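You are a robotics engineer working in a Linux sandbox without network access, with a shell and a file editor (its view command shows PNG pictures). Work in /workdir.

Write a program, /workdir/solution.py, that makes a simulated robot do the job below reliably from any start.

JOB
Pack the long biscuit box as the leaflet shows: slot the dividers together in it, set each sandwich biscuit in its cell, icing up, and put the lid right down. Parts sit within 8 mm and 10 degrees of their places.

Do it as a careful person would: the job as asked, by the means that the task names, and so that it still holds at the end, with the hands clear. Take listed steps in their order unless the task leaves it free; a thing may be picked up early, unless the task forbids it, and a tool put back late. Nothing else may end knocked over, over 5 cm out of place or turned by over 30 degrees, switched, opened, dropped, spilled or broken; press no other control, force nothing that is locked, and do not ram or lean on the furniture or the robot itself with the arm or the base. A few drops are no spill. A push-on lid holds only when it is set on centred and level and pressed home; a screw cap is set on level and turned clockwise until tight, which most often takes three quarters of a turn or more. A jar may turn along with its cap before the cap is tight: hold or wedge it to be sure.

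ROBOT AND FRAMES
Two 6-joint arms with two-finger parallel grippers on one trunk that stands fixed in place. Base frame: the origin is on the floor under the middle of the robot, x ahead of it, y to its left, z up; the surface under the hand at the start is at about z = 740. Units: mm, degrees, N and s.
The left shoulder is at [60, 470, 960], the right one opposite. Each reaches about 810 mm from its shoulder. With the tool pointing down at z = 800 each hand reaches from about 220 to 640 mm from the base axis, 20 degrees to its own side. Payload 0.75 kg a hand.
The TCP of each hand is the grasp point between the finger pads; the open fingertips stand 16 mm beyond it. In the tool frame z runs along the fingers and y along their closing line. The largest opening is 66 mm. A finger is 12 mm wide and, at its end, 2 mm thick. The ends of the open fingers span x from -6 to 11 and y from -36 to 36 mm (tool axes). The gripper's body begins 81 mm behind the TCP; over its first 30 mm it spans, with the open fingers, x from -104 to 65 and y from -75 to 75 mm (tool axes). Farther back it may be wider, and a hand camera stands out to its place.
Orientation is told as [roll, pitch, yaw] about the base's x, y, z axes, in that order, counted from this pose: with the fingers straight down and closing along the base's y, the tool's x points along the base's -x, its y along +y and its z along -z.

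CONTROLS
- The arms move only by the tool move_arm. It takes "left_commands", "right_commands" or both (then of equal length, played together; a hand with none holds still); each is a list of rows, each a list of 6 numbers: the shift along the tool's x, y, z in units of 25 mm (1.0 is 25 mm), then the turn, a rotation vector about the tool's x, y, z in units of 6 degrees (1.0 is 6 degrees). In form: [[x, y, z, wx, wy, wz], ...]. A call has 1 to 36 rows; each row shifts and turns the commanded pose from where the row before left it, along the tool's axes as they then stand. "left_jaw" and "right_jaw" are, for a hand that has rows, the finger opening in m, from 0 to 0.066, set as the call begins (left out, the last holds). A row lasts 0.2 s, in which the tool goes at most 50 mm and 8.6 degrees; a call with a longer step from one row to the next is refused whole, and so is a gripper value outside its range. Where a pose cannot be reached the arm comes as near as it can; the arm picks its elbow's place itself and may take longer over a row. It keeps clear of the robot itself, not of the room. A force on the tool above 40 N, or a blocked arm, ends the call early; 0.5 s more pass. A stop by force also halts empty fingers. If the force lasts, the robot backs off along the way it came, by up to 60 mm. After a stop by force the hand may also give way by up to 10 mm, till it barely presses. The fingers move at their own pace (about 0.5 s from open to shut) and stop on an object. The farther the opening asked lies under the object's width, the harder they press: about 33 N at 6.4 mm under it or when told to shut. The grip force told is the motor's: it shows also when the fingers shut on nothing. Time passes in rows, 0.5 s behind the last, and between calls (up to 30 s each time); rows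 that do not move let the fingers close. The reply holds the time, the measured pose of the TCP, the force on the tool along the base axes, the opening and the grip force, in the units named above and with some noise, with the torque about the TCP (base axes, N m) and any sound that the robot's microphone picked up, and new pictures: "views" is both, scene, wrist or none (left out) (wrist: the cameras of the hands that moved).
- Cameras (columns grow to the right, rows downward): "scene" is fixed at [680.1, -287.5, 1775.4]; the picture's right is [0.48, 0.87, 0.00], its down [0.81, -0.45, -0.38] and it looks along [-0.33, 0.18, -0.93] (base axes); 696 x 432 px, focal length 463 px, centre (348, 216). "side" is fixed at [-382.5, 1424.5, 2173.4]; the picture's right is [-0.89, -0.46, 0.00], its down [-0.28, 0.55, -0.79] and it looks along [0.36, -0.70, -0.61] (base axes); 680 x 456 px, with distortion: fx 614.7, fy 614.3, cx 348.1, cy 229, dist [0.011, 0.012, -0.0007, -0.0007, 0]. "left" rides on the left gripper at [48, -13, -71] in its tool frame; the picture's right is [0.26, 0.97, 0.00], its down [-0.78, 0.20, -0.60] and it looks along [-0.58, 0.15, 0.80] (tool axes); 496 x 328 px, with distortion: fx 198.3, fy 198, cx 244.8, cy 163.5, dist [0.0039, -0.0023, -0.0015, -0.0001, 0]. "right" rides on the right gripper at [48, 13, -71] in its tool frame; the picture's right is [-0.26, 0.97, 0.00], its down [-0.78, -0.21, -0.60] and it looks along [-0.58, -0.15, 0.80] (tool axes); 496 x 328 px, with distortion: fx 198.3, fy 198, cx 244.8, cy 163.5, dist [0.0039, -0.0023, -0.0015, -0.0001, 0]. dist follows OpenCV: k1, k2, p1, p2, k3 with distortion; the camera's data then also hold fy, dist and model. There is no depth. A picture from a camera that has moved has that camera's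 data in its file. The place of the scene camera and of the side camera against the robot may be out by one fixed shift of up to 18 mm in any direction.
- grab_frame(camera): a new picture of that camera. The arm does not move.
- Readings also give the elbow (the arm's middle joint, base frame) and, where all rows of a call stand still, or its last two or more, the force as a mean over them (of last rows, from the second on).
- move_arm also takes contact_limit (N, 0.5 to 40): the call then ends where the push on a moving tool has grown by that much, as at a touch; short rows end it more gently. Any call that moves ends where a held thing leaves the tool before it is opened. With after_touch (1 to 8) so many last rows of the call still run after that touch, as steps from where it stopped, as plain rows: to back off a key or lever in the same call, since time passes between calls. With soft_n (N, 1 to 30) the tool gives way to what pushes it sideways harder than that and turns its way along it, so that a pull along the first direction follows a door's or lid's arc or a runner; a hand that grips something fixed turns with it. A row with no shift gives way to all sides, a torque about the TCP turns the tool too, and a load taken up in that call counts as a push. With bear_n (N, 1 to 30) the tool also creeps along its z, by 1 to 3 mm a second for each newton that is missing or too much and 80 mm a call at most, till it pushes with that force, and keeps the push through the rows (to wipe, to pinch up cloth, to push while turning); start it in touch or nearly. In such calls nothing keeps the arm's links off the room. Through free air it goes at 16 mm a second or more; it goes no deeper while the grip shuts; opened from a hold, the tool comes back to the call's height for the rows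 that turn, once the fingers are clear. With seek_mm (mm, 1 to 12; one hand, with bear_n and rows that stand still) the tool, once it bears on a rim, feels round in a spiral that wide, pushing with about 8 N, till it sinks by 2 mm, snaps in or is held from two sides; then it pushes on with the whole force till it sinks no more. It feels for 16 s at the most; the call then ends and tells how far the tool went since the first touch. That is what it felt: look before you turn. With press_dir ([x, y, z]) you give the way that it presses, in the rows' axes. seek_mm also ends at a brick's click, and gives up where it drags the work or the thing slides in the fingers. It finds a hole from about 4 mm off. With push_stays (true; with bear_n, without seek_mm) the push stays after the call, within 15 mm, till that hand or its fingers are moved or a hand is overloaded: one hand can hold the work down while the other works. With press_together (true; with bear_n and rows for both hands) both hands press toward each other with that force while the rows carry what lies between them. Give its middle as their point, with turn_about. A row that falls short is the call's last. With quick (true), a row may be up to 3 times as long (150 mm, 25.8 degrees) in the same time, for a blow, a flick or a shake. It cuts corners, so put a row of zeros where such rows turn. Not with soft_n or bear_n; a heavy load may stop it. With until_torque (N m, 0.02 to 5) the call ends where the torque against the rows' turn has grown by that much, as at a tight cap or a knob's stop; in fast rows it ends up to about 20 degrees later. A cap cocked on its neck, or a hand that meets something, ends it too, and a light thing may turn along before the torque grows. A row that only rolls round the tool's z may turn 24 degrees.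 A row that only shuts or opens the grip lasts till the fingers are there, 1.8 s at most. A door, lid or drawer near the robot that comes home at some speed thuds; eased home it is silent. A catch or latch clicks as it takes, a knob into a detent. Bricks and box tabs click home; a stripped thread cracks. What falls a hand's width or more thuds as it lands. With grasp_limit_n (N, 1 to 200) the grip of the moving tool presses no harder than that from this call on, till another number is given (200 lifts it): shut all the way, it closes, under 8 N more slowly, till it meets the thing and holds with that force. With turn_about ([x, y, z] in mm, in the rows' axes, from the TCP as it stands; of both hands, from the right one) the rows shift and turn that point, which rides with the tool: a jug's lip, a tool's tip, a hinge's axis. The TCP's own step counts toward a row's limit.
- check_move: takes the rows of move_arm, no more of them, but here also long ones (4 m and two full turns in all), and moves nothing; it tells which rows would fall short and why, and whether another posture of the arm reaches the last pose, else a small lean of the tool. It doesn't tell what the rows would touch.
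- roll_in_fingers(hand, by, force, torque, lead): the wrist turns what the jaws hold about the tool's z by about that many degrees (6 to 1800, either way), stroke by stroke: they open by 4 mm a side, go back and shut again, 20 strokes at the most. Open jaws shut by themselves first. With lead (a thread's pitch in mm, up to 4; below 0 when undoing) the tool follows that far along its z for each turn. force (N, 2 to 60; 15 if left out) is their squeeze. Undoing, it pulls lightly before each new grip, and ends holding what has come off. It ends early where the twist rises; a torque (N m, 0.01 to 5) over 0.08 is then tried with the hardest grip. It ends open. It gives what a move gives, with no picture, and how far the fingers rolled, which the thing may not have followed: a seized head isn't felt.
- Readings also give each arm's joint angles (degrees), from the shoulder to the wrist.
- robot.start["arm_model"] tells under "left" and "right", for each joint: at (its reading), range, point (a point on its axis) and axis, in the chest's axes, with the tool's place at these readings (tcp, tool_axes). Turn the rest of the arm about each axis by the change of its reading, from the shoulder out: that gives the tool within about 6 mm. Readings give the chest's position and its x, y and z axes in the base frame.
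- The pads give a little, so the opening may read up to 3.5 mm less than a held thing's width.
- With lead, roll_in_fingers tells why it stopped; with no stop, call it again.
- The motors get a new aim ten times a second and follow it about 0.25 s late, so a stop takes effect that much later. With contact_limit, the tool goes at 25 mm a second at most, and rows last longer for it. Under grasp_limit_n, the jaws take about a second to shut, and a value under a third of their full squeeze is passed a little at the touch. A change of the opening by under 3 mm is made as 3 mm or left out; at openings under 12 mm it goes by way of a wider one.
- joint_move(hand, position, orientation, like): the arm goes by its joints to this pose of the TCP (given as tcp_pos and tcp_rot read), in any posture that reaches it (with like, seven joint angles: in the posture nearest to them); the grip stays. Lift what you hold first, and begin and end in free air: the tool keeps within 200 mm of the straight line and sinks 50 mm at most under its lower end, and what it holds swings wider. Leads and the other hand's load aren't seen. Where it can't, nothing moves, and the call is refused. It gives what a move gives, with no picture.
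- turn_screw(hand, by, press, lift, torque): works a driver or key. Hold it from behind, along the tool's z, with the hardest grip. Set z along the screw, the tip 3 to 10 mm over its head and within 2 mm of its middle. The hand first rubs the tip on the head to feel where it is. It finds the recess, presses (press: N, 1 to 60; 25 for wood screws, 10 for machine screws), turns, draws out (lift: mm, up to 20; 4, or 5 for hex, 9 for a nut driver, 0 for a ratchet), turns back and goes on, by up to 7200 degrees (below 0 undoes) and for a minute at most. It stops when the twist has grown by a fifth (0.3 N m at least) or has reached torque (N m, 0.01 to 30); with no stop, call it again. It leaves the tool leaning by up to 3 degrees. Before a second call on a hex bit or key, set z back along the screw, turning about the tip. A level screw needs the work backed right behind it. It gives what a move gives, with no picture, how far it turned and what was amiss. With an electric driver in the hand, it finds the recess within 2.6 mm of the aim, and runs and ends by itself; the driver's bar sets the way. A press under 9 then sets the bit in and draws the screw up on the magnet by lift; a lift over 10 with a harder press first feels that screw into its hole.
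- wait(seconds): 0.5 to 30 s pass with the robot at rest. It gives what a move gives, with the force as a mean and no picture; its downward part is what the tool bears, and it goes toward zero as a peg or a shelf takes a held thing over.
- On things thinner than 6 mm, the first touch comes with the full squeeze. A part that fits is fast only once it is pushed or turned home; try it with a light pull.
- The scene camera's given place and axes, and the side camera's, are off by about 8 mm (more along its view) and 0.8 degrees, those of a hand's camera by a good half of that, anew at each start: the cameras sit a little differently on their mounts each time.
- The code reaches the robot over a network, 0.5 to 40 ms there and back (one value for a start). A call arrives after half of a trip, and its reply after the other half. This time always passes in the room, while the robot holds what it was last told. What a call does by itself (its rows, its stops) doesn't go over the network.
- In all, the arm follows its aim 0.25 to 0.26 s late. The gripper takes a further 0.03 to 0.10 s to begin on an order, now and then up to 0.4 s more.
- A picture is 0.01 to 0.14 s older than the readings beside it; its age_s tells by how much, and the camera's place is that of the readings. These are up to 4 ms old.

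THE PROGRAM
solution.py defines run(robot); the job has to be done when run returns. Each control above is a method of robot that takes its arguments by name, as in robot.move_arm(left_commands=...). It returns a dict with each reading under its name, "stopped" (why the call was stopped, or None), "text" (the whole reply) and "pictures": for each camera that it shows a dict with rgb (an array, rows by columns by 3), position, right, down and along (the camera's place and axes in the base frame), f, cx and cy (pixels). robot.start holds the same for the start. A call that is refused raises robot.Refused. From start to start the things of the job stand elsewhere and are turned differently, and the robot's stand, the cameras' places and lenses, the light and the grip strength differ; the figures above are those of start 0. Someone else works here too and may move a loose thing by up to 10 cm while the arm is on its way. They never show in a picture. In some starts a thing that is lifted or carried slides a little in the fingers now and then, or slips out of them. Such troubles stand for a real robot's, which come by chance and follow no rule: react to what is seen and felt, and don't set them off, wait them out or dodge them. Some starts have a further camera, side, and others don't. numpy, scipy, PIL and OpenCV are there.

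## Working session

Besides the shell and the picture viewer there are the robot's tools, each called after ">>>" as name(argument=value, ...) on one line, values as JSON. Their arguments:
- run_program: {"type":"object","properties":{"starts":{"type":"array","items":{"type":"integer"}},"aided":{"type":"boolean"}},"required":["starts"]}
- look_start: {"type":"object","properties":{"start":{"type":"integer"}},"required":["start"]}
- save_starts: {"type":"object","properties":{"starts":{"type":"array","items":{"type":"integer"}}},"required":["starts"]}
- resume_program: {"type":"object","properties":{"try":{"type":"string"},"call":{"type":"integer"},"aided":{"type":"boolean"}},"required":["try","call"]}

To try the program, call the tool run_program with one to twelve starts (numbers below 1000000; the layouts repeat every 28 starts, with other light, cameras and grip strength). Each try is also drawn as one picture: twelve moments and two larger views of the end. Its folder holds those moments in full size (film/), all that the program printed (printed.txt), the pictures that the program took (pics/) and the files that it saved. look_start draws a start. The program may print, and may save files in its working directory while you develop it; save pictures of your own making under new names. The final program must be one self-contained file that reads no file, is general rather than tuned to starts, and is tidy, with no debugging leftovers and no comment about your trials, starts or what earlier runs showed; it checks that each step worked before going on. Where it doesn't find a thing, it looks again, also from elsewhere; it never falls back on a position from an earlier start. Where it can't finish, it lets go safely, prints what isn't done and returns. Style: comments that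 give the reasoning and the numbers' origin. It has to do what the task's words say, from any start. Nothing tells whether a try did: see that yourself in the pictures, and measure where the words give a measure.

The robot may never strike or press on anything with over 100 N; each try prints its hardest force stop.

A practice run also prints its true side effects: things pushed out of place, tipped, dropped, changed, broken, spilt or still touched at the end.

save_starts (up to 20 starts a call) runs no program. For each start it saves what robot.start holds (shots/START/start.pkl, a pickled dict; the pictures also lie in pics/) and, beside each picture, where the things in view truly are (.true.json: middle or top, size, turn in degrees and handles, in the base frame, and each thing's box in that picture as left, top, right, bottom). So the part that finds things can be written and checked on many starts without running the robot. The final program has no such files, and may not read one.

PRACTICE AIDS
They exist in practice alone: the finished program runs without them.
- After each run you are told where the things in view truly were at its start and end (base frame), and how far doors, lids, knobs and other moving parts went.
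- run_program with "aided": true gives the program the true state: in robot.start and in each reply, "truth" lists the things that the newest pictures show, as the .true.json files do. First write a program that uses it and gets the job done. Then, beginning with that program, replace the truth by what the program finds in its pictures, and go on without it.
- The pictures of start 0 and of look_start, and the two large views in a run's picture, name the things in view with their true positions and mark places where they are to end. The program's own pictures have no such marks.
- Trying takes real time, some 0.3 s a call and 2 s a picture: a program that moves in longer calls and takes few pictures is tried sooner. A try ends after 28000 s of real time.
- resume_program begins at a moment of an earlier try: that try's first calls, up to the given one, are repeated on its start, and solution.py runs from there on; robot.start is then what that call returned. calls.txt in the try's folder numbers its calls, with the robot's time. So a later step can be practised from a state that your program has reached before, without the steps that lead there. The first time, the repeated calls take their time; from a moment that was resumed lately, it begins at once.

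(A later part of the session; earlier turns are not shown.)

```bash
cd /workdir && cat src/70_table.py
```

```text
# ---------------------------------------------------------------------------------------------
# Finding things, taking them and carrying them.
# ---------------------------------------------------------------------------------------------

# Spots to look at in a search. A picture from 300 mm covers some 200 mm ahead and 500 mm across.
SPOTS = {"left": [(x, y) for x in (450, 300, 600) for y in (190, -50, 420)],
         "right": [(x, y) for x in (420, 560, 280) for y in (-130, -430, 50)]}
# Nothing of the job stands higher than the box, so all is carried over this level.
CLEAR = TABLE + RIM + 14
OPEN = 66.0


def pinch(x, y, z, yaw, lean):
    """A tool pose whose pads, 4 mm above their tips, meet at a point. A lean about the closing
    line draws the wrist back to the camera's side and leaves the pads upright."""
    return flat(x, y, z, yaw) @ turn("y", -lean) @ DOWN @ shift(-1.7, 0, 4 - TIP)


def easiest(hand, options, *stations, lift=48.0):
    """Of (cost, tool pose on a thing) options, the one that is easiest at all the thing's stations
    and at the height lift over them."""
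    costs = [cost + max(hand.strain(shift(z=z) @ S @ G) for S in stations for z in {0, lift}) for cost, G in options]
    return min(costs), options[int(np.argmin(costs))][1]


def cheapest(plans):
    return min(plans, key=lambda plan: plan[0])


def over(thing, T, margin=0.0):
    """Whether T lies over the footprint of the box or of the lid."""
    return (np.abs((inv(thing.T) @ T)[:2, 3]) < np.array([57, 135]) + margin).all()


class Table:
    """What is known of the things on the table, and the two hands that work there."""

    def __init__(self, robot):
        self.hands = self.right, self.left = Hand(robot, "right"), Hand(robot, "left")
        self.things, self.lost, self.searches = [], {}, 0
        self.box = self.front = self.spots = None

    def packed(self):
        return [thing for thing in self.things if thing.seat is not None]

    def loose(self, kind):
        return [thing for thing in self.things if thing.kind is kind and thing.seat is None]

    def holder(self):
        return next((hand for hand in self.hands if hand.held), None)

    def around(self, thing):
        """The things that may cover this one in a picture."""
        return [other for other in self.things if other not in (thing, self.left.held, self.right.held)
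                and apart(other.T, thing.T) < other.kind.radius + thing.kind.radius + 40]

    def forget(self, thing):
        """The next search for this kind of thing begins where this one has got lost."""
        self.things.remove(thing)
        self.lost[thing.kind] = thing.T[:2, 3]

    def carry(self, hand, *goals, **how):
        """Moves, and makes sure that the arm got through and still holds what it held."""
        done = hand.move(*goals, **how)
        stop = hand.reply["stopped"] or "it is held back"
        if hand.held:
            thing = hand.held
            thing.T = hand.T @ hand.grip
            if not done:
                hand.wait(1.5)
            if not hand.holds():
                hand.held = None
                self.forget(thing)
                raise Trouble(f"the {thing.kind.name} has slipped out of the fingers")
        if not done:
            raise Trouble(f"the {hand.side} arm has stopped short: {stop}")

    def rise(self, hand):
        """Lifts the fingertips, and what they hold, straight up over everything."""
        for attempt in range(3):
            low = apply(hand.T, (0, 0, TIP))[2]
            if hand.held:
                low = min(low, apply(hand.T @ hand.grip, hand.held.kind.shape.corners)[:, 2].min())
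            if low < CLEAR - 5:
                if attempt:
                    # So far behind its aim, the arm isn't aimed where it is thought to be.
                    hand.aim = hand.idle()
                self.carry(hand, shift(z=CLEAR - low) @ hand.T, pace=8, touching=True)

    def park(self, hand):
        if apart(hand.T, PARK[hand.side]) > 30:
            self.rise(hand)
            self.carry(hand, PARK[hand.side], pace=45)

    def travel(self, hand, T):
        """Goes to T over everything, with the other hand out of the way. Empty fingers open wide."""
        self.park(self.left if hand is self.right else self.right)
        self.rise(hand)
        self.carry(hand, T, pace=25 if hand.held else 45, jaw=None if hand.held else OPEN)

    def overlook(self, hand, point, distance=300.0, yaw=0.0):
        """Shows a point to the hand's camera, 18 degrees off the fingers' line, where they hide nothing."""
        ray = np.array([-np.sin(np.radians(18)), 0, np.cos(np.radians(18))])
        options = []
        for turned, lean in itertools.product(range(-90, 91, 15), range(-10, 50, 5)):
            T = turn("z", yaw + turned) @ turn("y", -lean) @ DOWN @ pose((-48, 0, 71) - distance * ray)
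            options.append(((turned / 45) ** 2 + (lean / 20) ** 2, T))
        cost, T = easiest(hand, options, pose(point), lift=0)
        if np.isfinite(cost):
            self.travel(hand, pose(point) @ T)
            return hand.look()

    def taken(self, kind, T, sought=None):
        """Whether a thing of this kind is already known at T."""
        return any(other.kind is kind and other is not sought and apart(other.T, T) < 20 for other in self.things)

    def candidates(self, view, kind, base, middle, radius, sought=None):
        """search(), without the places of the other things that are known."""
        found = []
        for score, T in search(view, kind, base, middle, radius):
            # Box and lid are both pink frames, but only the lid has a white ribbon across it.
            ribbon = sample(view.share("card"), view.pixels(apply(T, [(x, 0, LID_HEIGHT) for x in range(-40, 41, 5)])))
            mistaken = kind in (BOX, LID) and (ribbon.mean() > 0.6) != (kind is LID)
            if kind is SHORT and over(self.box, T, 10):
                # In the box, only what stands across its middle part isn't a piece of the long divider.
                place = inv(self.box.T) @ T
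                mistaken = abs(wrap(yaw_of(place), 180)) > 45 or abs(place[1, 3]) > 2 * PITCH
            if score > 0.5 and not mistaken and not self.taken(kind, T, sought):
                found.append(T)
        return found

    def spot(self, hand, kind, base, middle, most=1, level_doubt=0.5):
        """Adds the things of a kind that the hand's last picture shows well to those known."""
        found = []
        for T in self.candidates(hand.view, kind, base, middle, 200)[:most + 3]:
            thing = Thing(kind, facing(kind, T, self.front or 0), level_doubt)
            if (len(found) < most and hand.view.shows(hand.view.pixels(apply(T, kind.shape.points))).mean() > 0.7
                    and hand.locate(thing, thing.T, self.around(thing), (25, 25, level_doubt, 10), 0.72)
                    and not self.taken(thing.kind, thing.T)):
                self.things.append(thing)
                found.append(thing)
        return found

    def find(self, hand, kind, base, near, most=1):
        """The loose things of a kind, or the one that has got lost, which may lie at any height.
        Looks near a point from three sides, and then all over the table, till such a thing shows."""
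        found, bases, level_doubt = self.loose(kind), [base], 0.5
        if kind in self.lost:
            near, found, bases, level_doubt = self.lost.pop(kind), [], [base, TABLE + RIM - 10], 8.0
            hand = self.left if near[1] > 0 else self.right
        spots = sorted(SPOTS[hand.side], key=lambda spot: norm(np.array(spot) - near))
        # No two searches in a row look from the same side.
        self.searches += not found
        for spot, yaw in [(near, 0), (near, 55), (near, -55)] + [(spot, 0) for spot in spots]:
            if not found and self.overlook(hand, (*spot, TABLE), yaw=yaw + 20 * (self.searches % 3 - 1)):
                for base in bases:
                    found = found or self.spot(hand, kind, base, spot, most, level_doubt)
        if not found:
            raise Trouble(f"no {kind.name} is to be seen")
        return found

    def see(self, hand, thing):
        """Measures a thing in the hand's last picture: where it was, or else somewhere near."""
        before, doubt = thing.T, (15, 15, thing.level_doubt, 10)
        # Seen edge on, little more of a divider shows than its top.
        found = hand.locate(thing, before, self.around(thing), doubt, 0.4 if thing.kind is SHORT else 0.5)
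        if not found:
            for T in self.candidates(hand.view, thing.kind, before[2, 3], before[:2, 3], thing.kind.radius, thing)[:3]:
                found = found or hand.locate(thing, facing(thing.kind, T, yaw_of(before)), self.around(thing), doubt, 0.65)
        if found and thing is self.box:
            for part in self.packed():
                part.T = thing.T @ inv(before) @ part.T
        return found

    def see_box(self, hand):
        """Looks for the box from farther off, and from more than one side if need be."""
        near = self.box.T[:2, 3]
        for offset, yaw in (((0, 0), 0), ((0, 0), 45), ((0, 0), -45), ((70, 0), 0), ((-70, 0), 0)):
            if self.overlook(hand, (*(near + offset), TABLE), 280, yaw) and self.see(hand, self.box):
                return
        raise Trouble("the box isn't to be seen")

    def calibrate(self, hand, near):
        """Learns an arm's fixed error from views of the box, which is level and of known size."""
        self.things.clear()
        box, views = self.find(hand, BOX, TABLE, near)[0], 0
        for y, distance, yaw in ((0, 230, 0), (60, 200, -45), (-60, 200, 45), (0, 280, 20), (0, 260, -20)):
            if views < 3 and self.overlook(hand, apply(box.T, (0, y, RIM)), distance, yaw):
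                views += hand.locate(box, box.T, [], None, 0.55)
        if views < 2:
            raise Trouble(f"the box doesn't show clearly to the {hand.side} camera")
        hand.fixed = hand.offset
        return box

    def get_bearings(self):
        """Calibrates both arms. An error at the waist can't be told from the place of the box, so
        the two waists are turned till both arms agree on that place."""
        right = self.calibrate(self.right, SPOTS["right"][0])
        left = self.box = self.calibrate(self.left, right.T[:2, 3])
        levers = [np.cross((0, 0, 1), box.T[:3, 3] - SHOULDER[side])[:2] for box, side in ((left, "left"), (right, "right"))]
        turns = np.degrees(np.linalg.solve(np.c_[levers[0], -levers[1]], (right.T - left.T)[:2, 3]))
        if np.abs(turns).max() < 3:
            for hand, angle in zip((self.left, self.right), turns):
                hand.fixed = hand.offset = hand.offset + (angle, 0, 0, 0, 0, 0)
            self.box.T = about(SHOULDER["left"], turn("z", turns[0])) @ left.T

    def approach(self, hand, thing, grip, opening):
        """Brings the fingers, at this opening, to a pose on a thing that is measured just before."""
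        first = thing.T
        for _ in range(3):
            before = thing.T
            self.travel(hand, shift(z=32) @ before @ grip)
            if not (hand.look() and self.see(hand, thing)):
                if thing is self.box:
                    self.see_box(hand)
                else:
                    self.forget(thing)
                raise Trouble(f"the {thing.kind.name} isn't where it was")
            if apart(before, thing.T) < 8 and abs(wrap(yaw_of(before) - yaw_of(thing.T))) < 8:
                break
        if apart(first, thing.T) > 40:
            raise Trouble(f"the {thing.kind.name} has been moved")
        T = thing.T @ grip
        self.carry(hand, shift(z=16) @ T, pace=5, jaw=opening)
        hand.settle(shift(z=16) @ T, 1.0)
        self.carry(hand, T, pace=3, touching=True)
        if hand.T[2, 3] > T[2, 3] + 5:
            raise Trouble(f"the fingers don't get down to the {thing.kind.name}")
        hand.settle(T, 1.5, tries=2)

    def take(self, hand, thing, grip, opening, widths, force=200.0):
        """Grips a thing and lifts it. The fingers must stop between the two widths."""
        self.approach(hand, thing, grip, opening)
        hand.shut(force)
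        if not widths[0] < hand.opening < widths[1]:
            hand.set_jaw(opening)
            raise Trouble(f"the fingers have missed the {thing.kind.name}")
        hand.held, hand.grip, hand.width, hand.source = thing, inv(grip), hand.opening, thing.T
        self.rise(hand)

    def put(self, hand, *places, **how):
        """Carries the held thing through these poses in the box's frame."""
        self.carry(hand, *(self.box.T @ place @ inv(hand.grip) for place in places), **how)

    def steady(self, hand, place, within):
        """settle() for the held thing's outermost points, at a pose in the box's frame."""
        hand.settle(self.box.T @ place @ inv(hand.grip), within, apply(hand.grip, hand.held.kind.shape.corners))

    def inspect(self, hand, doubt, box=True):
        """Measures the held thing and the box in one picture; gives the one's pose in the other."""
        if not (hand.look() and hand.locate_held(self.around(hand.held), doubt)):
            raise Trouble(f"the {hand.held.kind.name} doesn't show in the fingers")
        if box and not self.see(hand, self.box):
            self.see_box(hand)
            raise Trouble("the box isn't where it was")
        hand.held.T = hand.T @ hand.grip
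        return inv(self.box.T) @ hand.held.T

    def offer(self, hand, place, doubt):
        """Brings the held thing to a pose over the box, and measures both from there."""
        for _ in range(4):
            self.travel(hand, self.box.T @ place @ inv(hand.grip))
            if norm(unstep(inv(place) @ self.inspect(hand, doubt))) < 7:
                return
        raise Trouble("the box doesn't stay put")

    def let_go(self, hand, opening, rest):
        """Opens the fingers and draws them out. The thing is taken to have come to rest at rest."""
        # An arm that still pressed would spring forward as the grip opens.
        hand.relax()
        hand.set_jaw(opening)
        hand.held.T, hand.held = rest, None
        self.rise(hand)

    def set_down(self, hand, rest, doubt):
        """Sets the held thing down at a pose in the open."""
        self.travel(hand, shift(z=max(CLEAR - rest[2, 3], 14)) @ rest @ inv(hand.grip))
        if hand.look():
            hand.locate_held([], doubt)
        self.carry(hand, shift(z=0.5) @ rest @ inv(hand.grip), pace=4, touching=True)
        self.let_go(hand, min(hand.width + 20, OPEN), rest)

    def measure(self, hand, part):
        """The pose in the box's frame, tilted or not, of a packed part that lies in its seat or
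        somewhat above it; None if it doesn't show so in the hand's last picture."""
        box = inv(hand.view.T) @ self.box.T
        covers = [(other.kind.shape, inv(hand.view.T) @ other.T) for other in self.around(part)]
        guesses = [part.seat, shift(z=10) @ part.seat]
        if part.kind is SHORT:
            guesses += [part.seat @ turn("z", angle) for angle in (-12, 12)]
        fits = [fit_outline(hand.view, lambda x: [(part.kind.shape, box @ guess @ step(x))],
                            (3, 3, 2, 2, 2, 5), lambda x: covers, (9, 5, 3, 2)) for guess in guesses]
        # The seat is the likeliest, so another guess has to fit clearly better.
        best = int(np.argmax([fit.share - 0.1 * (i > 0) for i, fit in enumerate(fits)]))
        return guesses[best] @ step(fits[best].x) if fits[best].share > 0.5 and fits[best].matched > 15 else None

    def clearing(self):
        """Spots of bare table before the box. Each hand looks, as glare and shadow move with it."""
        x, y = np.meshgrid(np.arange(140, 520, 2.0), np.arange(-180, 180, 2.0), indexing="ij")
        bare = np.zeros(x.shape, bool)
        for hand in self.hands:
            view = self.overlook(hand, (self.box.T[0, 3] - 110, 0, TABLE), 280)
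            if view:
                pixels = view.pixels(np.stack([x, y, 0 * x + TABLE], axis=-1))
                wood = view.shows(pixels) & (sample(view.share("wood"), pixels) > 0.5)
                lit = sample(view.smooth, pixels).max(axis=-1)
                # The floor beyond the edge is brown too, but lies in the dark.
                bare |= wood & (lit > 0.5 * np.percentile(np.r_[lit[wood], 0], 80))
        room = 2 * cv2.distanceTransform(np.pad(cv2.medianBlur(bare.astype(np.uint8), 5), 1), cv2.DIST_L2, 5)[1:-1, 1:-1]
        return np.stack([x, y, room], axis=-1)[::5, ::5][room[::5, ::5] > 20]
```

```bash
cd /workdir && cat src/80_job.py src/90_run.py
```

```text
# ---------------------------------------------------------------------------------------------
# Checking what has been packed.
# ---------------------------------------------------------------------------------------------

# How far a part may be from its seat: sideways, in height, tilted and turned. These lie inside the
# job's 8 mm and 10 degrees by what a picture may err. The lid may have pushed the box along.
LIMITS = {LONG: (4, 3.5, 1.8, 2), SHORT: (5, 4, 5, 4.5), LID: (25, 4, 2, 8),
          HEART: (7.5, 5, 8, 9), FLOWER: (7.5, 5, 8, 9), ROUND: (7.5, 5, 8, 16)}


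def faults(kind, seat, found):
    error = inv(seat) @ found
    return np.abs([norm(error[:2, 3]), error[2, 3], tilt_of(error), yaw_of(error)]) > LIMITS[kind]


def examine(table, hand, part):
    """Where a packed part lies in the box; None if it doesn't show. The hand's last picture serves
    first. A fault is believed only when a second view shows one too."""
    seen = []
    for yaw in (None, 0, 50, -50):
        if yaw is None or (table.overlook(hand, part.T[:3, 3], 200, yaw) and (part.kind is LID or table.see(hand, table.box))):
            found = table.measure(hand, part)
            if found is not None:
                seen.append(found)
                if len(seen) == 2 or not faults(part.kind, part.seat, found).any():
                    break
    return seen[-1] if seen else None


def glance(table, hand, box=True):
    """Looks down past the opened fingers."""
    hand.set_jaw(OPEN)
    hand.look()
    if box and not table.see(hand, table.box):
        table.see_box(hand)


def confirm(table, hand, part):
    """Makes sure that a part sits in its seat. One that doesn't counts as loose again."""
    found = examine(table, hand, part)
    for _ in range(2):
        if part.kind is SHORT and found is not None and faults(SHORT, part.seat, found).tolist() == [0, 0, 0, 1]:
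            square_up(table, part.seat)
            found = examine(table, table.right, part)
    if found is None:
        table.forget(part)
        raise Trouble(f"the {part.kind.name} doesn't show in its place")
    if faults(part.kind, part.seat, found).any():
        part.T, part.seat, part.level_doubt = table.box.T @ found, None, 2.0
        raise Trouble(f"the {part.kind.name} doesn't sit right")
    if part.kind is SHORT:
        part.T = table.box.T @ part.seat @ turn("z", yaw_of(found))


# ---------------------------------------------------------------------------------------------
# The dividers.
# ---------------------------------------------------------------------------------------------

# The pads square up a card between them, so it can only slide and turn in its own plane.
CARD_PLAY = (3, 0.4, 3, 0.5, 2, 0.5)
CARD_OPENING = 20.0
ASKEW = 23.0
EASY = 6.5
CARD_GRIPS = {LONG: [((lean / 15) ** 2, pinch(0, -100, CARD_HEIGHT - 8, 90, lean)) for lean in (0, 10, 20, 30)],
              SHORT: [((lean / 20) ** 2, pinch(-22 + lean / 6, 0, CARD_HEIGHT - 7, 0, lean)) for lean in range(0, 46, 5)]}


def draw_box(table, draw):
    """Shifts the box, by the long divider in it."""
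    hand = table.right
    _, grip = easiest(hand, CARD_GRIPS[LONG], table.box.T)
    table.approach(hand, table.box, shift(z=FLOOR) @ grip, CARD_OPENING)
    hand.shut(200.0)
    table.carry(hand, pose(draw) @ hand.T, pace=3, touching=True)
    hand.relax()
    hand.set_jaw(CARD_OPENING)
    table.rise(hand)
    table.see_box(hand)


def fetch_card(table, kind, seat):
    """The dividers stand on the mat to the right of the box, the short ones behind the long one."""
    hand = table.right
    cards = table.find(hand, kind, MAT, table.box.T[:2, 3] + (-30 if kind is LONG else 100, -330), 4)

    def plan(draw=(0, 0, 0)):
        """The easiest grip, were the box shifted by draw. A divider is the same from either end."""
        goal = pose(draw) @ table.box.T @ seat
        return cheapest((*easiest(hand, CARD_GRIPS[kind], T, goal, goal @ turn("z", ASKEW * (kind is SHORT))), card, T)
                        for card in cards for T in (card.T, card.T @ turn("z", 180)))

    if kind is SHORT and plan()[0] > EASY:
        # The slot lies out of easy reach, so the box is drawn just far enough toward the shoulder.
        way = (SHOULDER[hand.side] - table.box.T[:3, 3]) * (1, 1, 0)
        draws = [far * way / norm(way) for far in (15, 25, 35, 42)]
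        draw_box(table, next((draw for draw in draws if plan(draw)[0] < EASY - 0.5), draws[-1]))
    cost, grip, card, card.T = plan()
    if not np.isfinite(cost):
        raise Trouble(f"no grip reaches both the {kind.name} and its place")
    table.take(hand, card, grip, CARD_OPENING, (0.3, 4.0))


def insert_long(table, hand, seat):
    """The long divider has 1 mm of play all round, less than the arm's error over its length. So
    it is held near its right end, where the camera sees it, and its left end is dipped in first
    and slid into the corner, which then guides it."""
    def slanted(x, y, z, yaw, dip):
        return shift(x, y, z) @ about((0, -128, 0), turn("z", yaw) @ turn("x", -dip))

    # The fingers hide the far end, so against the box a picture tells little about the slant.
    play = np.multiply(CARD_PLAY, (1, 1, 1, 1, 0.1, 1))
    table.offer(hand, slanted(0, -8, RIM + 16, -1.5, 0), CARD_PLAY)
    table.put(hand, slanted(0, -8, RIM + 18, -1.5, 2), slanted(0, -8, RIM + 4, -1.5, 4.2), pace=4)
    table.put(hand, slanted(-1, -4, RIM + 4, 0, 4.2), slanted(-1, 1, RIM + 4, 0, 4.2), pace=2, touching=True)
    table.inspect(hand, play)
    table.put(hand, slanted(-1, 1.2, RIM + 7, -0.2, 4.2), slanted(-1, 1.2, RIM - 7, -0.2, 3), pace=2, touching=True)
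    table.inspect(hand, play)
    # Drawn back, the far end is free of the wall, where its friction would have a long lever.
    table.put(hand, slanted(0, -1.5, RIM - 10, 0, 3), shift(0, -1, -1) @ seat, pace=3, touching=True)
    if apply(inv(table.box.T) @ hand.held.T, (0, -100, 0))[2] > FLOOR + 4:
        raise Trouble("the long divider doesn't go down")
    return CARD_OPENING


def insert_short(table, hand, seat):
    """A short divider goes past the rim askew, which gives its ends 4 mm of room, and is then
    turned square, so that the walls centre it over the funnel of the long divider's slot."""
    y = seat[1, 3]
    table.offer(hand, flat(0, y, RIM + 14, ASKEW), CARD_PLAY)
    table.put(hand, flat(0, y, RIM + 3, ASKEW), pace=4)
    table.steady(hand, flat(0, y, RIM + 3, ASKEW), 1.5)
    table.put(hand, flat(0, y, RIM - 6, ASKEW), pace=3, touching=True)
    for _ in range(3):
        table.put(hand, flat(0, y, RIM - 8, 0), pace=10, touching=True)
        table.inspect(hand, CARD_PLAY)
        # The two slots meet 12 mm over the seat. The card sticks on the funnel, unless it is waggled.
        table.put(hand, shift(z=15) @ seat, pace=2.5, touching=True)
        table.steady(hand, shift(z=15) @ seat, 1.2)
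        table.put(hand, *(shift(0, aside, z) @ seat for aside, z in ((0, 11), (-2, 9), (2, 7), (-2, 5), (0, 3))),
                  pace=1.5, touching=True)
        if (inv(table.box.T @ seat) @ hand.held.T)[2, 3] < 7:
            table.put(hand, shift(z=-2) @ seat, pace=2.5, touching=True)
            return CARD_OPENING
    raise Trouble("the short divider doesn't go into its slot")


def square_up(table, seat):
    """A short divider can swivel in its slot. A pinch on its top edge, above the biscuits, sets it square."""
    hand = table.right
    _, grip = easiest(hand, CARD_GRIPS[SHORT], table.box.T @ seat)
    tips = apply(grip, WEDGE[:4])[:, 2].min()
    table.approach(hand, table.box, shift(z=CARD_HEIGHT - 4 - tips) @ seat @ grip, 26.0)
    hand.shut(GENTLE)
    hand.set_jaw(14.0)
    table.rise(hand)
    glance(table, hand)


# ---------------------------------------------------------------------------------------------
# The biscuits.
# ---------------------------------------------------------------------------------------------

# Where the pads find two faces opposite each other: x, y and the tool's yaw.
HOLDS = {HEART: [(x, y, yaw + half) for half in (0, 180) for x, y, yaw in ((6.6, 0, 0), (2, -3.8, 44), (2, 3.8, -44))],
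         FLOWER: [(0, 0, yaw) for yaw in range(30, 360, 60)],
         ROUND: [(0, 0, yaw) for yaw in range(0, 360, 15)]}
# Well under the 7 N that dent baked goods.
GENTLE = 3.0
BISCUIT_PLAY = (3, 2, 2, 2, 3, 5)


def fall(kind, grip, cell):
    """How far over the floor a biscuit has to be let go, for the opened fingers to clear the walls."""
    edges = np.vstack([WEDGE[:4] + part * (WEDGE[4:] - WEDGE[:4]) for part in np.linspace(0, 0.7, 35)])
    points = apply(grip, np.vstack([on_finger(edges, side, breadth(kind, grip) + 3) for side in (1, -1)]))
    top = np.where((np.abs(apply(cell, points)[:, :2]) > (50, 126)).any(axis=1), RIM - FLOOR, CARD_HEIGHT)
    return np.max(top - points[:, 2], where=(np.abs(points[:, :2]) > 23.8).any(axis=1), initial=0.0)


def biscuit_grips(kind, cell=None):
    """Leaning by over 35 degrees, the hand's camera would hit the box's rim at a cell."""
    options = []
    for (x, y, yaw), lean in itertools.product(HOLDS[kind], range(0, 50 if cell is None else 36, 7)):
        grip = pinch(x, y, BISCUIT_HEIGHT - 4, yaw, lean)
        options.append(((lean / 20) ** 2 + (0 if cell is None else (fall(kind, grip, cell) / 7) ** 2), grip))
    return options


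def take_biscuit(table, hand, biscuit, grip):
    width = breadth(biscuit.kind, grip)
    opening = width + 17
    if over(table.box, biscuit.T):
        # In a cell the fingers have just room, and only near the top.
        place, opening = inv(table.box.T) @ biscuit.T, width + 5
        grip = shift(z=np.clip(fall(biscuit.kind, grip, place) + FLOOR - place[2, 3], 0, 4)) @ grip
    # A biscuit is soft, and gives by up to 8 mm.
    table.take(hand, biscuit, grip, opening, (width - 13, width + 4), GENTLE)


def take_stock(table):
    """Finds the biscuits on the tray to the left. They stand alike, so the hearts tell how all face."""
    hearts = table.find(table.left, HEART, TRAY, SPOTS["left"][0], 4)
    table.front = np.median([yaw_of(heart.T) for heart in hearts])
    for yaw in (None, 0, 55, -55):
        wanted = {kind: sum(k is kind for k, _ in PLAN) - len(table.loose(kind)) for kind in BISCUITS}
        middle = np.mean([thing.T[:2, 3] for kind in BISCUITS for thing in table.loose(kind)], axis=0)
        if any(wanted.values()) and (yaw is None or table.overlook(table.left, (*middle, TABLE), 270, yaw)):
            for kind, most in wanted.items():
                table.spot(table.left, kind, TRAY, middle, most)
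    # From afar, the flutes of a round biscuit are too fine to tell its turn.
    for biscuit in table.loose(ROUND):
        biscuit.T = flat(*biscuit.T[:3, 3], table.front)


def hand_over(table, biscuit, taker, options, goal):
    """Where no arm reaches both the biscuit and its cell, the other one sets it down half way."""
    giver = table.left if taker is table.right else table.right
    if table.spots is None:
        table.spots = table.clearing()
    spots = []
    for x, y, room in table.spots:
        S = shift(x, y, TABLE)
        # 40 mm are room for the open fingers beside a wall.
        if not any(over(thing, S, 40) if thing.kind in (BOX, LID) else apart(thing.T, S) < 62
                   for thing in table.things if thing is not biscuit and thing.seat is None):
            far = max(norm(S[:2, 3] - shoulder[:2]) for shoulder in SHOULDER.values())
            spots.append(((max(32 - room, 0) / 4) ** 2 + (max(far - 530, 0) / 30) ** 2 + (max(265 - x, 0) / 12) ** 2, S))
    gives, takes = ([option for option in grips if np.isfinite(hand.strain(T @ option[1]))] or grips
                    for hand, grips, T in ((giver, biscuit_grips(biscuit.kind), biscuit.T), (taker, options, goal)))
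    plans = [(np.inf, None, None)]
    for tried, (cost, spot) in enumerate(sorted(spots, key=lambda spot: spot[0])[:45:3]):
        if tried >= 3 and np.isfinite(cheapest(plans)[0]):
            break
        for rest in (spot @ turn("z", yaw) for yaw in range(-180, 180, 30)):
            giving, grip = easiest(giver, gives, biscuit.T, rest)
            plans.append((cost + giving + easiest(taker, takes, rest, goal)[0], grip, rest))
    _, grip, rest = cheapest(plans)
    if grip is None:
        table.spots = None
        raise Trouble("there is no room on the table to hand a biscuit over")
    take_biscuit(table, giver, biscuit, grip)
    table.set_down(giver, rest, BISCUIT_PLAY)


def fetch_biscuit(table, kind, cell):
    if table.front is None:
        take_stock(table)
    loose = table.find(table.left, kind, TRAY, SPOTS["left"][0])
    loose = [thing for thing in loose if over(table.box, thing.T)] or loose
    options, goal = biscuit_grips(kind, cell), table.box.T @ cell
    plans = [(*easiest(hand, options, thing.T, goal), hand, thing) for hand in table.hands for thing in loose]
    # Other things being equal, the biscuits that the right arm can reach are kept for its cells.
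    cost, grip, hand, biscuit = min(plans, key=lambda plan: plan[0] - plan[3].T[1, 3] / 300)
    if cost > 7:
        hand = min(table.hands, key=lambda hand: easiest(hand, options, goal)[0])
        biscuit = max(loose, key=lambda thing: apart(thing.T, pose(SHOULDER[hand.side])))
        hand_over(table, biscuit, hand, options, goal)
        _, grip = easiest(hand, options, biscuit.T, goal)
    take_biscuit(table, hand, biscuit, grip)


def insert_biscuit(table, hand, cell):
    kind, above = hand.held.kind, shift(z=RIM) @ cell
    table.offer(hand, shift(z=10) @ above, BISCUIT_PLAY)
    table.put(hand, above, pace=3)
    table.steady(hand, above, 1.2)
    table.put(hand, shift(z=fall(kind, inv(hand.grip), cell) + 0.5) @ cell, pace=4, touching=True)
    return breadth(kind, inv(hand.grip)) + 3


# ---------------------------------------------------------------------------------------------
# The lid.
# ---------------------------------------------------------------------------------------------

LID_PLAY = (4, 2, 3, 1.5, 3, 2)
# The bow is 46 mm long and 30 wide. It is best held by its ends, else by two of its corners.
LID_GRIPS = [(cost + (lean / 25) ** 2, pinch(0, 0, LID_HEIGHT + 7 + lean / 15, yaw, lean))
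             for yaw, cost in ((0, 0), (33, 2), (-33, 2)) for lean in range(0, 49, 4)]


def fetch_lid(table, kind, seat):
    if not table.loose(LID) and LID not in table.lost:
        # A last look at everything, before it is covered.
        table.see_box(table.right)
        for part in table.packed():
            confirm(table, table.right, part)
    lid = table.find(table.right, LID, TABLE, table.box.T[:2, 3] + (150, 0))[0]

    def take(*places):
        cost, grip, hand, goal = cheapest((*easiest(hand, LID_GRIPS, lid.T, table.box.T @ place), hand, table.box.T @ place)
                                          for hand in table.hands for place in places)
        return cost, hand, goal, lambda: table.take(hand, lid, grip, OPEN, (38, 60), 25.0)

    if take(seat)[0] > 4 and not over(table.box, lid.T):
        # A grip that reaches so far is a poor one for fitting the lid: it is laid across the box first.
        _, hand, rest, do = take(*(flat(0, 0, RIM, yaw) for yaw in (-55, -40, -25, 25, 40, 55)))
        do()
        table.set_down(hand, rest, LID_PLAY)
    take(seat)[3]()


def insert_lid(table, hand, seat):
    """The lid has 1.5 mm of play, so one corner is hooked over the box's corner first and drawn
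    against it; the rest then comes down square."""
    def hooked(out, z, slant):
        return shift(-out, -out, z) @ about((-57, -135, 0), turn("x", 1.7 * slant) @ turn("y", -4 * slant))

    table.offer(hand, hooked(5, RIM + 12, 0), LID_PLAY)
    table.put(hand, hooked(5, RIM + 12, 1), hooked(5, RIM + 2, 1), pace=3)
    table.inspect(hand, LID_PLAY)
    table.put(hand, hooked(5, RIM + 5, 1), hooked(5, RIM - 6, 1), pace=2.5, touching=True)
    table.put(hand, hooked(-2.5, RIM - 6, 1), pace=2, touching=True)
    table.put(hand, hooked(-1.5, RIM - 8, 0), pace=2, touching=True)
    # Aimed 6 mm too deep, the soft arm presses it home with some 6 N.
    table.put(hand, shift(z=-6) @ seat, pace=2, touching=True)
    if faults(LID, seat, table.inspect(hand, LID_PLAY, box=False))[1:3].any():
        raise Trouble("the lid doesn't go down")
    return OPEN


# ---------------------------------------------------------------------------------------------
# The job.
# ---------------------------------------------------------------------------------------------

# The leaflet's steps, as parts and their seats in the box: the long divider, the short ones, the
# back row of biscuits and the front row, each from the left, and the lid.
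ROWS = {26: (HEART, FLOWER, ROUND, HEART, FLOWER), -26: (FLOWER, HEART, ROUND, FLOWER, HEART)}
PLAN = ([(LONG, shift(z=FLOOR))] + [(SHORT, shift(0, (1.5 - i) * PITCH, FLOOR)) for i in range(4)]
        + [(kind, shift(x, (2 - i) * PITCH, FLOOR)) for x, row in ROWS.items() for i, kind in enumerate(row)]
        + [(LID, shift(z=RIM + 2 - LID_HEIGHT))])
WAYS = {LONG: (fetch_card, insert_long), SHORT: (fetch_card, insert_short), LID: (fetch_lid, insert_lid),
        **{kind: (fetch_biscuit, insert_biscuit) for kind in BISCUITS}}


def undone(table):
    return [(kind, seat) for kind, seat in PLAN if not any(part.seat is seat for part in table.packed())]


def pack(table, kind, seat):
    """One step of the leaflet. After a failed attempt the part may still be in a hand."""
    fetch, insert = WAYS[kind]
    if not table.holder():
        fetch(table, kind, seat)
    hand = table.holder()
    part = hand.held
    opening = insert(table, hand, seat)
    part.seat, part.level_doubt = seat, 0.5
    table.let_go(hand, opening, table.box.T @ seat)
    glance(table, hand, box=kind is not LID)
    # The fingers may have swivelled a short divider beside a biscuit's cell.
    beside = [card for card in table.packed() if kind in BISCUITS and card.kind is SHORT and apart(card.seat, seat) < PITCH]
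    for checked in [part] + beside:
        confirm(table, hand, checked)


def put_back(table):
    """Sets what a hand holds down where it came from."""
    hand = table.holder()
    if hand:
        table.set_down(hand, hand.source, BISCUIT_PLAY)


def run(robot):
    table = Table(robot)
    troubles = in_a_row = 0
    while undone(table) and in_a_row < 6 and troubles < 20:
        try:
            # After two failures a new grip may help, but a divider wouldn't stand up again.
            if in_a_row in (2, 4) and undone(table)[0][0] not in CARD_GRIPS:
                put_back(table)
            if table.box is None:
                table.get_bearings()
            pack(table, *undone(table)[0])
            in_a_row = 0
        except (Trouble, robot.Refused) as trouble:
            print(f"Trouble: {trouble}.")
            troubles, in_a_row = troubles + 1, in_a_row + 1
    for finish in (put_back, lambda table: table.park(table.right), lambda table: table.park(table.left)):
        try:
            finish(table)
        except (Trouble, robot.Refused) as trouble:
            print(f"Trouble: {trouble}.")
    left_out = ", ".join(kind.name for kind, _ in undone(table))
    print(f"Not done. Still to be packed: {left_out}." if left_out else "The box is packed and its lid is down.")
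```

```bash
cd /workdir && cat tools/debug.py tools/sum.sh tools/show.py tools/multi.py tools/ed.py tools/rep.py tools/build.sh; ls runs | tail -20
```

```text
# ---- debug ----
import pickle, os, sys, time
np.set_printoptions(suppress=True,precision=2,linewidth=200)
_fit=fit_outline;DBG=dict(n=0,tag='',ims={},on=True)
def _draw(view,placed,others,label,sc=1.5):
    im=cv2.resize((255*(view.rgb[...,::-1]/255)**.8).astype(np.uint8),None,fx=sc,fy=sc,interpolation=cv2.INTER_CUBIC)
    for i,(s,T) in enumerate(placed):
        p,t=s.outline(view,T,others+placed[:i]+placed[i+1:])
        if not len(p): continue
        px,out=normals(view,T,p,t);off,cl=find_edges(view,s.colour,px,out,2)
        for (u,v),o,c in zip(px,off,cl): cv2.circle(im,(int((u+.5)*sc),int((v+.5)*sc)),1,(0,255,0) if c>.25 and abs(o)<1 else (255,0,0),-1)
    im=im[::-1,::-1].copy();cv2.putText(im,label,(4,18),0,.55,(0,255,255),1);return im
_LOG=open('log.txt','w');_robot=[None]
def log(*a): print(*a,file=_LOG,flush=True)
def fit_outline(view,place,sigma,others=lambda x:[],reaches=(12,6,3,2),start=None):
    f=_fit(view,place,sigma,others,reaches,start);pl=place(f.x)
    if pl[0][0].colour!='dark':
        DBG['n']+=1;name=[k.name for k in globals().values() if isinstance(k,Kind) and k.shape is pl[0][0]]
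        label=f"{DBG['n']} {sys._getframe(1).f_code.co_name} {name[0] if name else ''} m{f.matched} s{f.share:.2f}"
        log('   fit',label,'pic',DBG.get('pic'),'' if len(f.x)==10 else f.x)
        DBG['ims'][DBG['n']]=cv2.imencode('.jpg',_draw(view,pl,others(f.x),label),[1,85])[1]
    return f
_look=Hand.look
def look(self):
    v=_look(self);DBG['pic']=DBG.get('pic',0)+1
    DBG.setdefault('looks',[]).append(dict(side=self.side,q=self.q,offset=self.offset,mount=self.mount,opening=self.opening,grip=self.grip,held=self.held and self.held.kind.name,time=self.reply.get('time'),
        picture={k:(cv2.imencode('.png',np.asarray(x,np.uint8))[1] if k=='rgb' else x) for k,x in self.reply['pictures'][self.side].items()}))
    log(f"look {DBG['pic']} {self.side} t={self.reply.get('time')} open {self.opening}",p4(self.T@shift(z=TIP)@DOWN));return v
Hand.look=look
_loc=Hand.locate
def locate(self,thing,*a,**k):
    r=_loc(self,thing,*a,**k)
    if r: log('      ->',thing.kind.name,p4(thing.T),'off',self.offset)
    return r
Hand.locate=locate
_play=Hand.play
def play(self,*a,**k):
    r=_play(self,*a,**k)
    if not r: log('PLAY STOPPED',self.reply['stopped'],[l for l in self.reply['text'].split('\n') if 'reach' in l])
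    s=[l for l in self.reply['text'].split('\n') if any(w in l for w in('sound','heard','thud','click','crack'))]
    if s: log('SOUND',self.reply['time'],s)
    return r
Hand.play=play
_move=Hand.move
def move(self,*goals,**k):
    q0,T0,lag=self.q,self.T,np.c_[self.sag,TRAIL];r=_move(self,*goals,**k);g=goals[-1]
    DBG.setdefault('moves',[]).append(dict(side=self.side,q0=q0,q=self.q,aim=self.aim,want=joints(self.side,g)-self.offset,lag=lag,k=k,T0=T0,T=self.T,goal=g,held=self.held and self.held.kind.name,by=sys._getframe(1).f_code.co_name))
    tip=lambda T:apply(T,(0,0,TIP))
    log('      mv',self.side[0],'by',tip(g)-tip(T0),'err',tip(self.T)-tip(g),'str',round(stretch(self.side,g)),'sag',self.sag);return r
Hand.move=move
_shut=Hand.shut
def shut(self,*a,**k):
    _shut(self,*a,**k);log('shut',self.side,self.opening,self.reply[self.side+'_grip_force'],p4(self.T@shift(z=TIP)@DOWN))
Hand.shut=shut
_insp=Table.inspect
def inspect(self,hand,*a,**k):
    r=_insp(self,hand,*a,**k);log('   IN BOX',hand.held.kind.name,p4(r));return r
Table.inspect=inspect
_meas=Table.measure
def measure(self,hand,part,*a,**k):
    r=_meas(self,hand,part,*a,**k);log('   MEASURED',part.kind.name,None if r is None else p4(inv(part.seat)@r));return r
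Table.measure=measure
_ti=Trouble.__init__
def ti(self,*a): log('TROUBLE',*a);_ti(self,*a)
Trouble.__init__=ti
def p4(T):
    y=yaw_of(T);l=unstep(turn('z',-y)@T);return f'[{T[0,3]:.1f} {T[1,3]:.1f} {T[2,3]:.1f}] yaw {y:.2f} tilt {l[3]:.2f} {l[4]:.2f}'
_run=run
def run(robot):
    try: _run(robot)
    except Exception:
        import traceback;log(traceback.format_exc());print(traceback.format_exc()[-600:])
    finally: pickle.dump(DBG,open('dbg.pkl','wb'))
#!/bin/bash
# sum.sh run... : condensed log
for r in "$@"; do echo "== $r"; grep 'IN BOX\|MEASURED\|TROUBLE\|SOUND\|STOPPED\|^shut\|Error' /workdir/runs/$r/log.txt | cut -c1-110 | sed 's/ divider//; s/ biscuit//; s/   IN BOX/IN/; s/   MEASURED/=>/; s/^shut \([a-z]\)[a-z]* \([0-9.]* [0-9.]*\).*/shut \1 \2/; s/ yaw//; s/ tilt//'; done
import sys,pickle,cv2,numpy as np
# show.py run cols scale n1 n2 ... (fit numbers; pN = raw look N)
D=pickle.load(open(f'/workdir/runs/{sys.argv[1]}/dbg.pkl','rb'));cols=int(sys.argv[2]);sc=float(sys.argv[3]);ims=[]
for a in sys.argv[4:]:
    if a[0]=='p':
        im=cv2.imdecode(D['looks'][int(a[1:])-1]['picture']['rgb'],1)[::-1,::-1,::-1];im=cv2.resize((255*(im/255)**.8).astype(np.uint8),(744,492),interpolation=cv2.INTER_CUBIC);cv2.putText(im,a,(4,18),0,.55,(0,255,255),1)
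    else: im=cv2.imdecode(D['ims'][int(a)],1)
    ims.append(cv2.resize(im,None,fx=sc,fy=sc,interpolation=cv2.INTER_AREA))
while len(ims)%cols: ims.append(ims[0]*0)
cv2.imwrite('/workdir/v/a.png',np.vstack([np.hstack(ims[i:i+cols]) for i in range(0,len(ims),cols)]))
import sys,pickle,cv2,numpy as np
# multi.py cols scale run:item ... ; item = fit number or pN; suffix z crops the middle and zooms
cols=int(sys.argv[1]);sc=float(sys.argv[2]);ims=[];C={}
for arg in sys.argv[3:]:
    r,a=arg.split(':');z=a.endswith('z');a=a.rstrip('z')
    D=C.setdefault(r,pickle.load(open(f'/workdir/runs/{r}/dbg.pkl','rb')))
    if a[0]=='p':
        im=cv2.imdecode(D['looks'][int(a[1:])-1]['picture']['rgb'],1)[::-1,::-1,::-1];im=cv2.resize((255*(im/255)**.8).astype(np.uint8),(744,492),interpolation=cv2.INTER_CUBIC)
    else: im=cv2.imdecode(D['ims'][int(a)],1)
    if z: im=cv2.resize(im[170:416,186:558],(744,492),interpolation=cv2.INTER_CUBIC)
    cv2.putText(im,r[-3:]+' '+a,(4,486),0,.6,(0,255,255),2)
    ims.append(cv2.resize(im,None,fx=sc,fy=sc,interpolation=cv2.INTER_AREA))
while len(ims)%cols: ims.append(ims[0]*0)
cv2.imwrite('/workdir/v/a.png',np.vstack([np.hstack(ims[i:i+cols]) for i in range(0,len(ims),cols)]))
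def sub(f,a,b):
    f='/workdir/src/'+f+'.py' if '/' not in f else f
    s=open(f).read();assert s.count(a)==1,(f,s.count(a),a);open(f,'w').write(s.replace(a,b))
"replay helpers: exec this, then H=hand_at(run,n)"
import glob,pickle,sys
for f in sorted(glob.glob('/workdir/src/[1-8]*.py')): exec(open(f).read())
_s=open('/workdir/tools/dev.py').read();exec(_s[_s.index('np.set_print'):]);exec(open('/workdir/tools/truth.py').read())
def p4(T):
    y=yaw_of(T);l=unstep(turn('z',-y)@T);return f'[{T[0,3]:.1f} {T[1,3]:.1f} {T[2,3]:.1f}] yaw {y:.2f} tilt {l[3]:.2f} {l[4]:.2f}'
def looks(run): return pickle.load(open(f'/workdir/runs/{run}/dbg.pkl','rb'))['looks']
def hand_at(k,H=None):
    if H is None:
        H=Hand.__new__(Hand);H.side=k['side'];H.offset=k['offset'];H.spread=np.diag(FIXED_ERROR**2);H.held=None
    H.q=k['q'];H.mount=k['mount'];H.opening=k['opening'];H.grip=k['grip']
    if k['held']: H.held=Thing([x for x in globals().values() if isinstance(x,Kind) and x.name==k['held']][0],H.T@H.grip)
    p=dict(k['picture']);p['rgb']=cv2.imdecode(p['rgb'],1);v=H.view=View(p);v.T=H.T@H.mount;hide_fingers(v,H.mount,H.opening);return H
#!/bin/bash
# build.sh [extra files...] : concatenates the library and the given files into solution.py
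cd /workdir; cat "$@" > solution.py; python3 -m py_compile solution.py && wc -l solution.py
027_start47
028_start58
028_start60
028_start61
028_start67
028_start69
028_start70
028_start71
028_start73
028_start74
028_start77
028_start78
028_start80
mock0
mock1
mock17
mock18
mock19
mock5
mock9
```

```bash
cd /workdir && tail -n 70 runs/028_start78/log.txt | cut -c1-230; cat runs/028_start78/printed.txt | tail -20
```

```text
      -> lid [523.9 -56.9 736.7] yaw -1.11 tilt 0.00 0.00 off [ 0.1  -0.42 -0.12 -0.5  -1.02 -1.64]
      mv r by [ -0.71   0.06 -14.96] err [-0.9  -1.36 -3.5 ] str 553 sag [-0.57 -1.84  0.45  0.2  -0.22 -0.29]
      mv r by [0.9  1.36 3.5 ] err [-0.36 -0.83 -1.55] str 553 sag [-0.57 -1.87  0.43  0.22 -0.24 -0.27]
      mv r by [  0.36   0.83 -14.45] err [1.34 0.52 4.83] str 552 sag [-0.57 -1.87  0.43  0.22 -0.24 -0.27]
      mv r by [-1.34 -0.52 -4.83] err [1.02 1.53 4.92] str 552 sag [-0.57 -1.77  0.5   0.18 -0.29 -0.21]
      mv r by [-1.02 -1.53 -4.92] err [1.89 3.32 4.83] str 552 sag [-0.59 -1.65  0.5   0.23 -0.1  -0.21]
shut right 45.0 23.2 [530.1 -54.0 766.6] yaw -1.33 tilt 0.66 -28.62
      mv r by [ 0.    0.   48.61] err [-1.67 -1.57 -3.3 ] str 556 sag [-0.59 -1.65  0.5   0.23 -0.1  -0.21]
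      mv r by [-158.86   10.05   -0.57] err [-0.32 -4.37 -3.66] str 480 sag [-0.49 -1.65  0.31  0.12 -0.03 -0.15]
look 97 right t=826.5 open 45.0 [368.8 -50.9 806.4] yaw -3.74 tilt -0.68 -27.45
   fit 300 <genexpr> lid m76 s0.50 pic 97 [ 1.28 -0.24  2.59  0.13  0.27 -0.01]
   fit 301 <genexpr> lid m73 s0.44 pic 97 [ 1.4  -0.89  2.57  0.02  0.64 -0.  ]
TROUBLE the lid doesn't show in the fingers
      mv r by [0.   0.   8.69] err [-0.59 -1.58 -3.31] str 479 sag [-0.49 -1.65  0.31  0.12 -0.03 -0.15]
      mv r by [ 1.43  6.96 -0.49] err [-0.21 -1.73 -3.84] str 480 sag [-0.45 -1.78  0.35 -0.   -0.1  -0.11]
look 98 right t=829.9 open 45.0 [369.5 -46.7 807.4] yaw -3.75 tilt -0.32 -27.56
   fit 302 <genexpr> lid m87 s0.54 pic 98 [ 1.19 -0.02 -0.73 -1.14  0.37  0.19]
   fit 303 <genexpr> lid m90 s0.55 pic 98 [  1.27 -11.2    2.03  -2.38   0.22   0.1 ]
   fit 304 locate box m131 s0.70 pic 98 
      -> box [371.7 -43.9 740.3] yaw -3.24 tilt 0.00 0.00 off [ 0.09 -0.03  0.06 -1.   -1.05 -1.52]
   IN BOX lid [-6.4 -3.8 40.1] yaw 0.06 tilt 0.37 0.60
      mv r by [-0.84 -1.94  4.58] err [ 0.06 -3.01 -2.92] str 468 sag [-0.4  -1.84  0.28 -0.04 -0.13 -0.13]
look 99 right t=834.1 open 45.0 [369.0 -52.7 806.5] yaw -4.24 tilt 0.25 -32.08
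   fit 305 <genexpr> lid m89 s0.56 pic 99 [ 0.02 -0.61 -0.09 -0.24 -0.14 -0.19]
   fit 306 <genexpr> lid m91 s0.57 pic 99 [ 0.03 -0.88 -0.14 -0.31 -0.07 -0.18]
   fit 307 locate box m161 s0.77 pic 99 
      -> box [372.5 -44.2 740.4] yaw -2.90 tilt 0.00 0.00 off [ 0.09  0.02  0.08 -1.1  -0.99 -1.51]
   IN BOX lid [-5.8 -9.4 40.4] yaw -0.45 tilt 1.16 -3.97
      mv r by [ 0.9   4.01 -4.05] err [-0.08  0.36 -1.15] str 469 sag [-0.4  -1.84  0.28 -0.04 -0.13 -0.13]
      mv r by [7.95 6.75 1.15] err [-1.83 -1.9  -2.41] str 479 sag [-0.4  -1.84  0.28 -0.04 -0.13 -0.13]
      mv r by [ 2.68  1.77 -7.85] err [-0.86 -1.23 -2.32] str 489 sag [-0.4  -1.84  0.28 -0.04 -0.13 -0.13]
      mv r by [ -0.71  -0.2  -12.18] err [1.57 0.89 4.39] str 487 sag [-0.4  -1.84  0.28 -0.04 -0.13 -0.13]
look 100 right t=845.1 open 45.0 [378.9 -42.3 781.7] yaw -3.59 tilt -0.94 -28.48
   fit 308 <genexpr> lid m41 s0.46 pic 100 [ 0.17  0.31  1.14 -0.78  0.38  0.12]
   fit 309 <genexpr> lid m38 s0.40 pic 100 [-0.02  0.69  1.69  0.24 -0.24  0.12]
TROUBLE the lid doesn't show in the fingers
      mv r by [ 0.    0.   32.17] err [ 0.45 -0.12 -0.54] str 490 sag [-0.4  -1.84  0.28 -0.04 -0.13 -0.13]
      mv r by [149.4  -13.96  -0.47] err [-1.5   0.68 -0.78] str 559 sag [-0.44 -1.86  0.3  -0.09 -0.18 -0.14]
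look 101 right t=850.2 open 45.0 [527.3 -54.8 814.0] yaw -1.77 tilt -0.97 -27.93
   fit 310 <genexpr> lid m154 s0.93 pic 101 [-0.01  0.49 -3.13  0.47 -0.01  0.06]
   fit 311 <genexpr> lid m152 s0.93 pic 101 [-0.02  0.6  -3.13  0.5  -0.    0.07]
      mv r by [  2.92  -2.18 -55.07] err [0.17 3.47 4.81] str 557 sag [-0.44 -1.86  0.3  -0.09 -0.18 -0.14]
      mv r by [ 0.    0.   24.27] err [0.85 0.46 0.99] str 558 sag [-0.44 -1.86  0.3  -0.09 -0.18 -0.14]
      mv r by [-4.35 -3.83  3.45] err [-0.41  2.89  2.94] str 562 sag [-0.53 -1.87  0.46 -0.02 -0.29 -0.16]
look 102 right t=859.7 open 65.0 [526.5 -54.5 796.3] yaw -1.08 tilt 0.05 -24.10
   fit 312 locate lid m193 s0.56 pic 102 
      -> lid [527.5 -44.1 734.9] yaw -1.55 tilt 0.00 0.00 off [ 0.07 -0.37 -0.09 -0.49 -1.23 -1.34]
      mv r by [ 3.34  8.71 -7.28] err [-0.08  0.63 -0.15] str 575 sag [-0.53 -1.93  0.59 -0.06 -0.38 -0.11]
look 103 right t=861.7 open 65.0 [530.4 -43.8 790.5] yaw -1.43 tilt -0.18 -23.84
   fit 313 locate lid m168 s0.54 pic 103 
      -> lid [527.5 -45.4 735.0] yaw -1.62 tilt 0.00 0.00 off [ 0.07 -0.35 -0.08 -0.54 -1.19 -1.39]
      mv r by [  0.13  -1.81 -15.51] err [0.39 1.81 1.4 ] str 573 sag [-0.54 -2.    0.6  -0.16 -0.52  0.01]
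      mv r by [-0.39 -1.81 -1.4 ] err [ 0.85  0.6  -0.16] str 573 sag [-0.55 -2.    0.6  -0.12 -0.53 -0.01]
      mv r by [-0.85 -0.6   0.16] err [ 0.75  1.14 -0.66] str 573 sag [-0.56 -2.    0.6  -0.1  -0.5  -0.03]
      mv r by [-0.75 -1.14  0.66] err [-0.2   0.11 -0.91] str 573 sag [-0.56 -2.    0.59 -0.1  -0.46 -0.05]
      mv r by [  0.2   -0.11 -15.09] err [1.61 1.97 5.77] str 573 sag [-0.56 -2.    0.59 -0.1  -0.46 -0.05]
TROUBLE the fingers don't get down to the lid
      mv r by [ 0.    0.   23.45] err [1.56 1.83 4.21] str 574 sag [-0.56 -2.    0.59 -0.1  -0.46 -0.05]
      mv r by [-2.97 -3.81 -0.95] err [1.26 1.83 4.48] str 565 sag [-0.57 -1.95  0.6  -0.11 -0.52 -0.04]
look 104 right t=875.5 open 65.0 [531.8 -44.1 795.7] yaw -1.67 tilt 0.22 -28.25
   fit 314 locate lid m171 s0.51 pic 104 
      -> lid [529.0 -43.3 734.7] yaw -1.70 tilt 0.00 0.00 off [ 0.07 -0.33 -0.06 -0.38 -1.13 -1.37]
      mv r by [  0.97   0.49 -20.18] err [1.11 2.36 3.04] str 567 sag [-0.58 -1.87  0.56 -0.09 -0.34 -0.06]
      mv r by [-1.11 -2.36 -3.04] err [0.66 0.96 1.05] str 567 sag [-0.59 -1.9   0.6  -0.08 -0.4  -0.06]
      mv r by [-0.66 -0.96 -1.05] err [1.   0.82 1.49] str 567 sag [-0.59 -1.88  0.6  -0.02 -0.34 -0.14]
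      mv r by [-1.   -0.82 -1.49] err [-0.06 -0.53 -1.11] str 567 sag [-0.6  -1.95  0.6   0.03 -0.42 -0.18]
      mv r by [  0.06   0.53 -14.89] err [1.22 2.07 5.79] str 567 sag [-0.6  -1.95  0.6   0.03 -0.42 -0.18]
TROUBLE the fingers don't get down to the lid
      mv r by [ 0.    0.   23.25] err [0.46 0.74 1.29] str 568 sag [-0.6  -1.95  0.6   0.03 -0.42 -0.18]
      mv r by [-214.03 -399.4   151.61] err [-5.44  3.42 -6.5 ] str 329 sag [-0.9  -1.82  0.08  0.06 -0.05 -0.46]
Trouble: the short divider isn't where it was.
Trouble: the lid isn't where it was.
Trouble: the fingers don't get down to the lid.
Trouble: the lid doesn't show in the fingers.
Trouble: the lid doesn't show in the fingers.
Trouble: the fingers don't get down to the lid.
Trouble: the fingers don't get down to the lid.
Not done. Still to be packed: lid.
```

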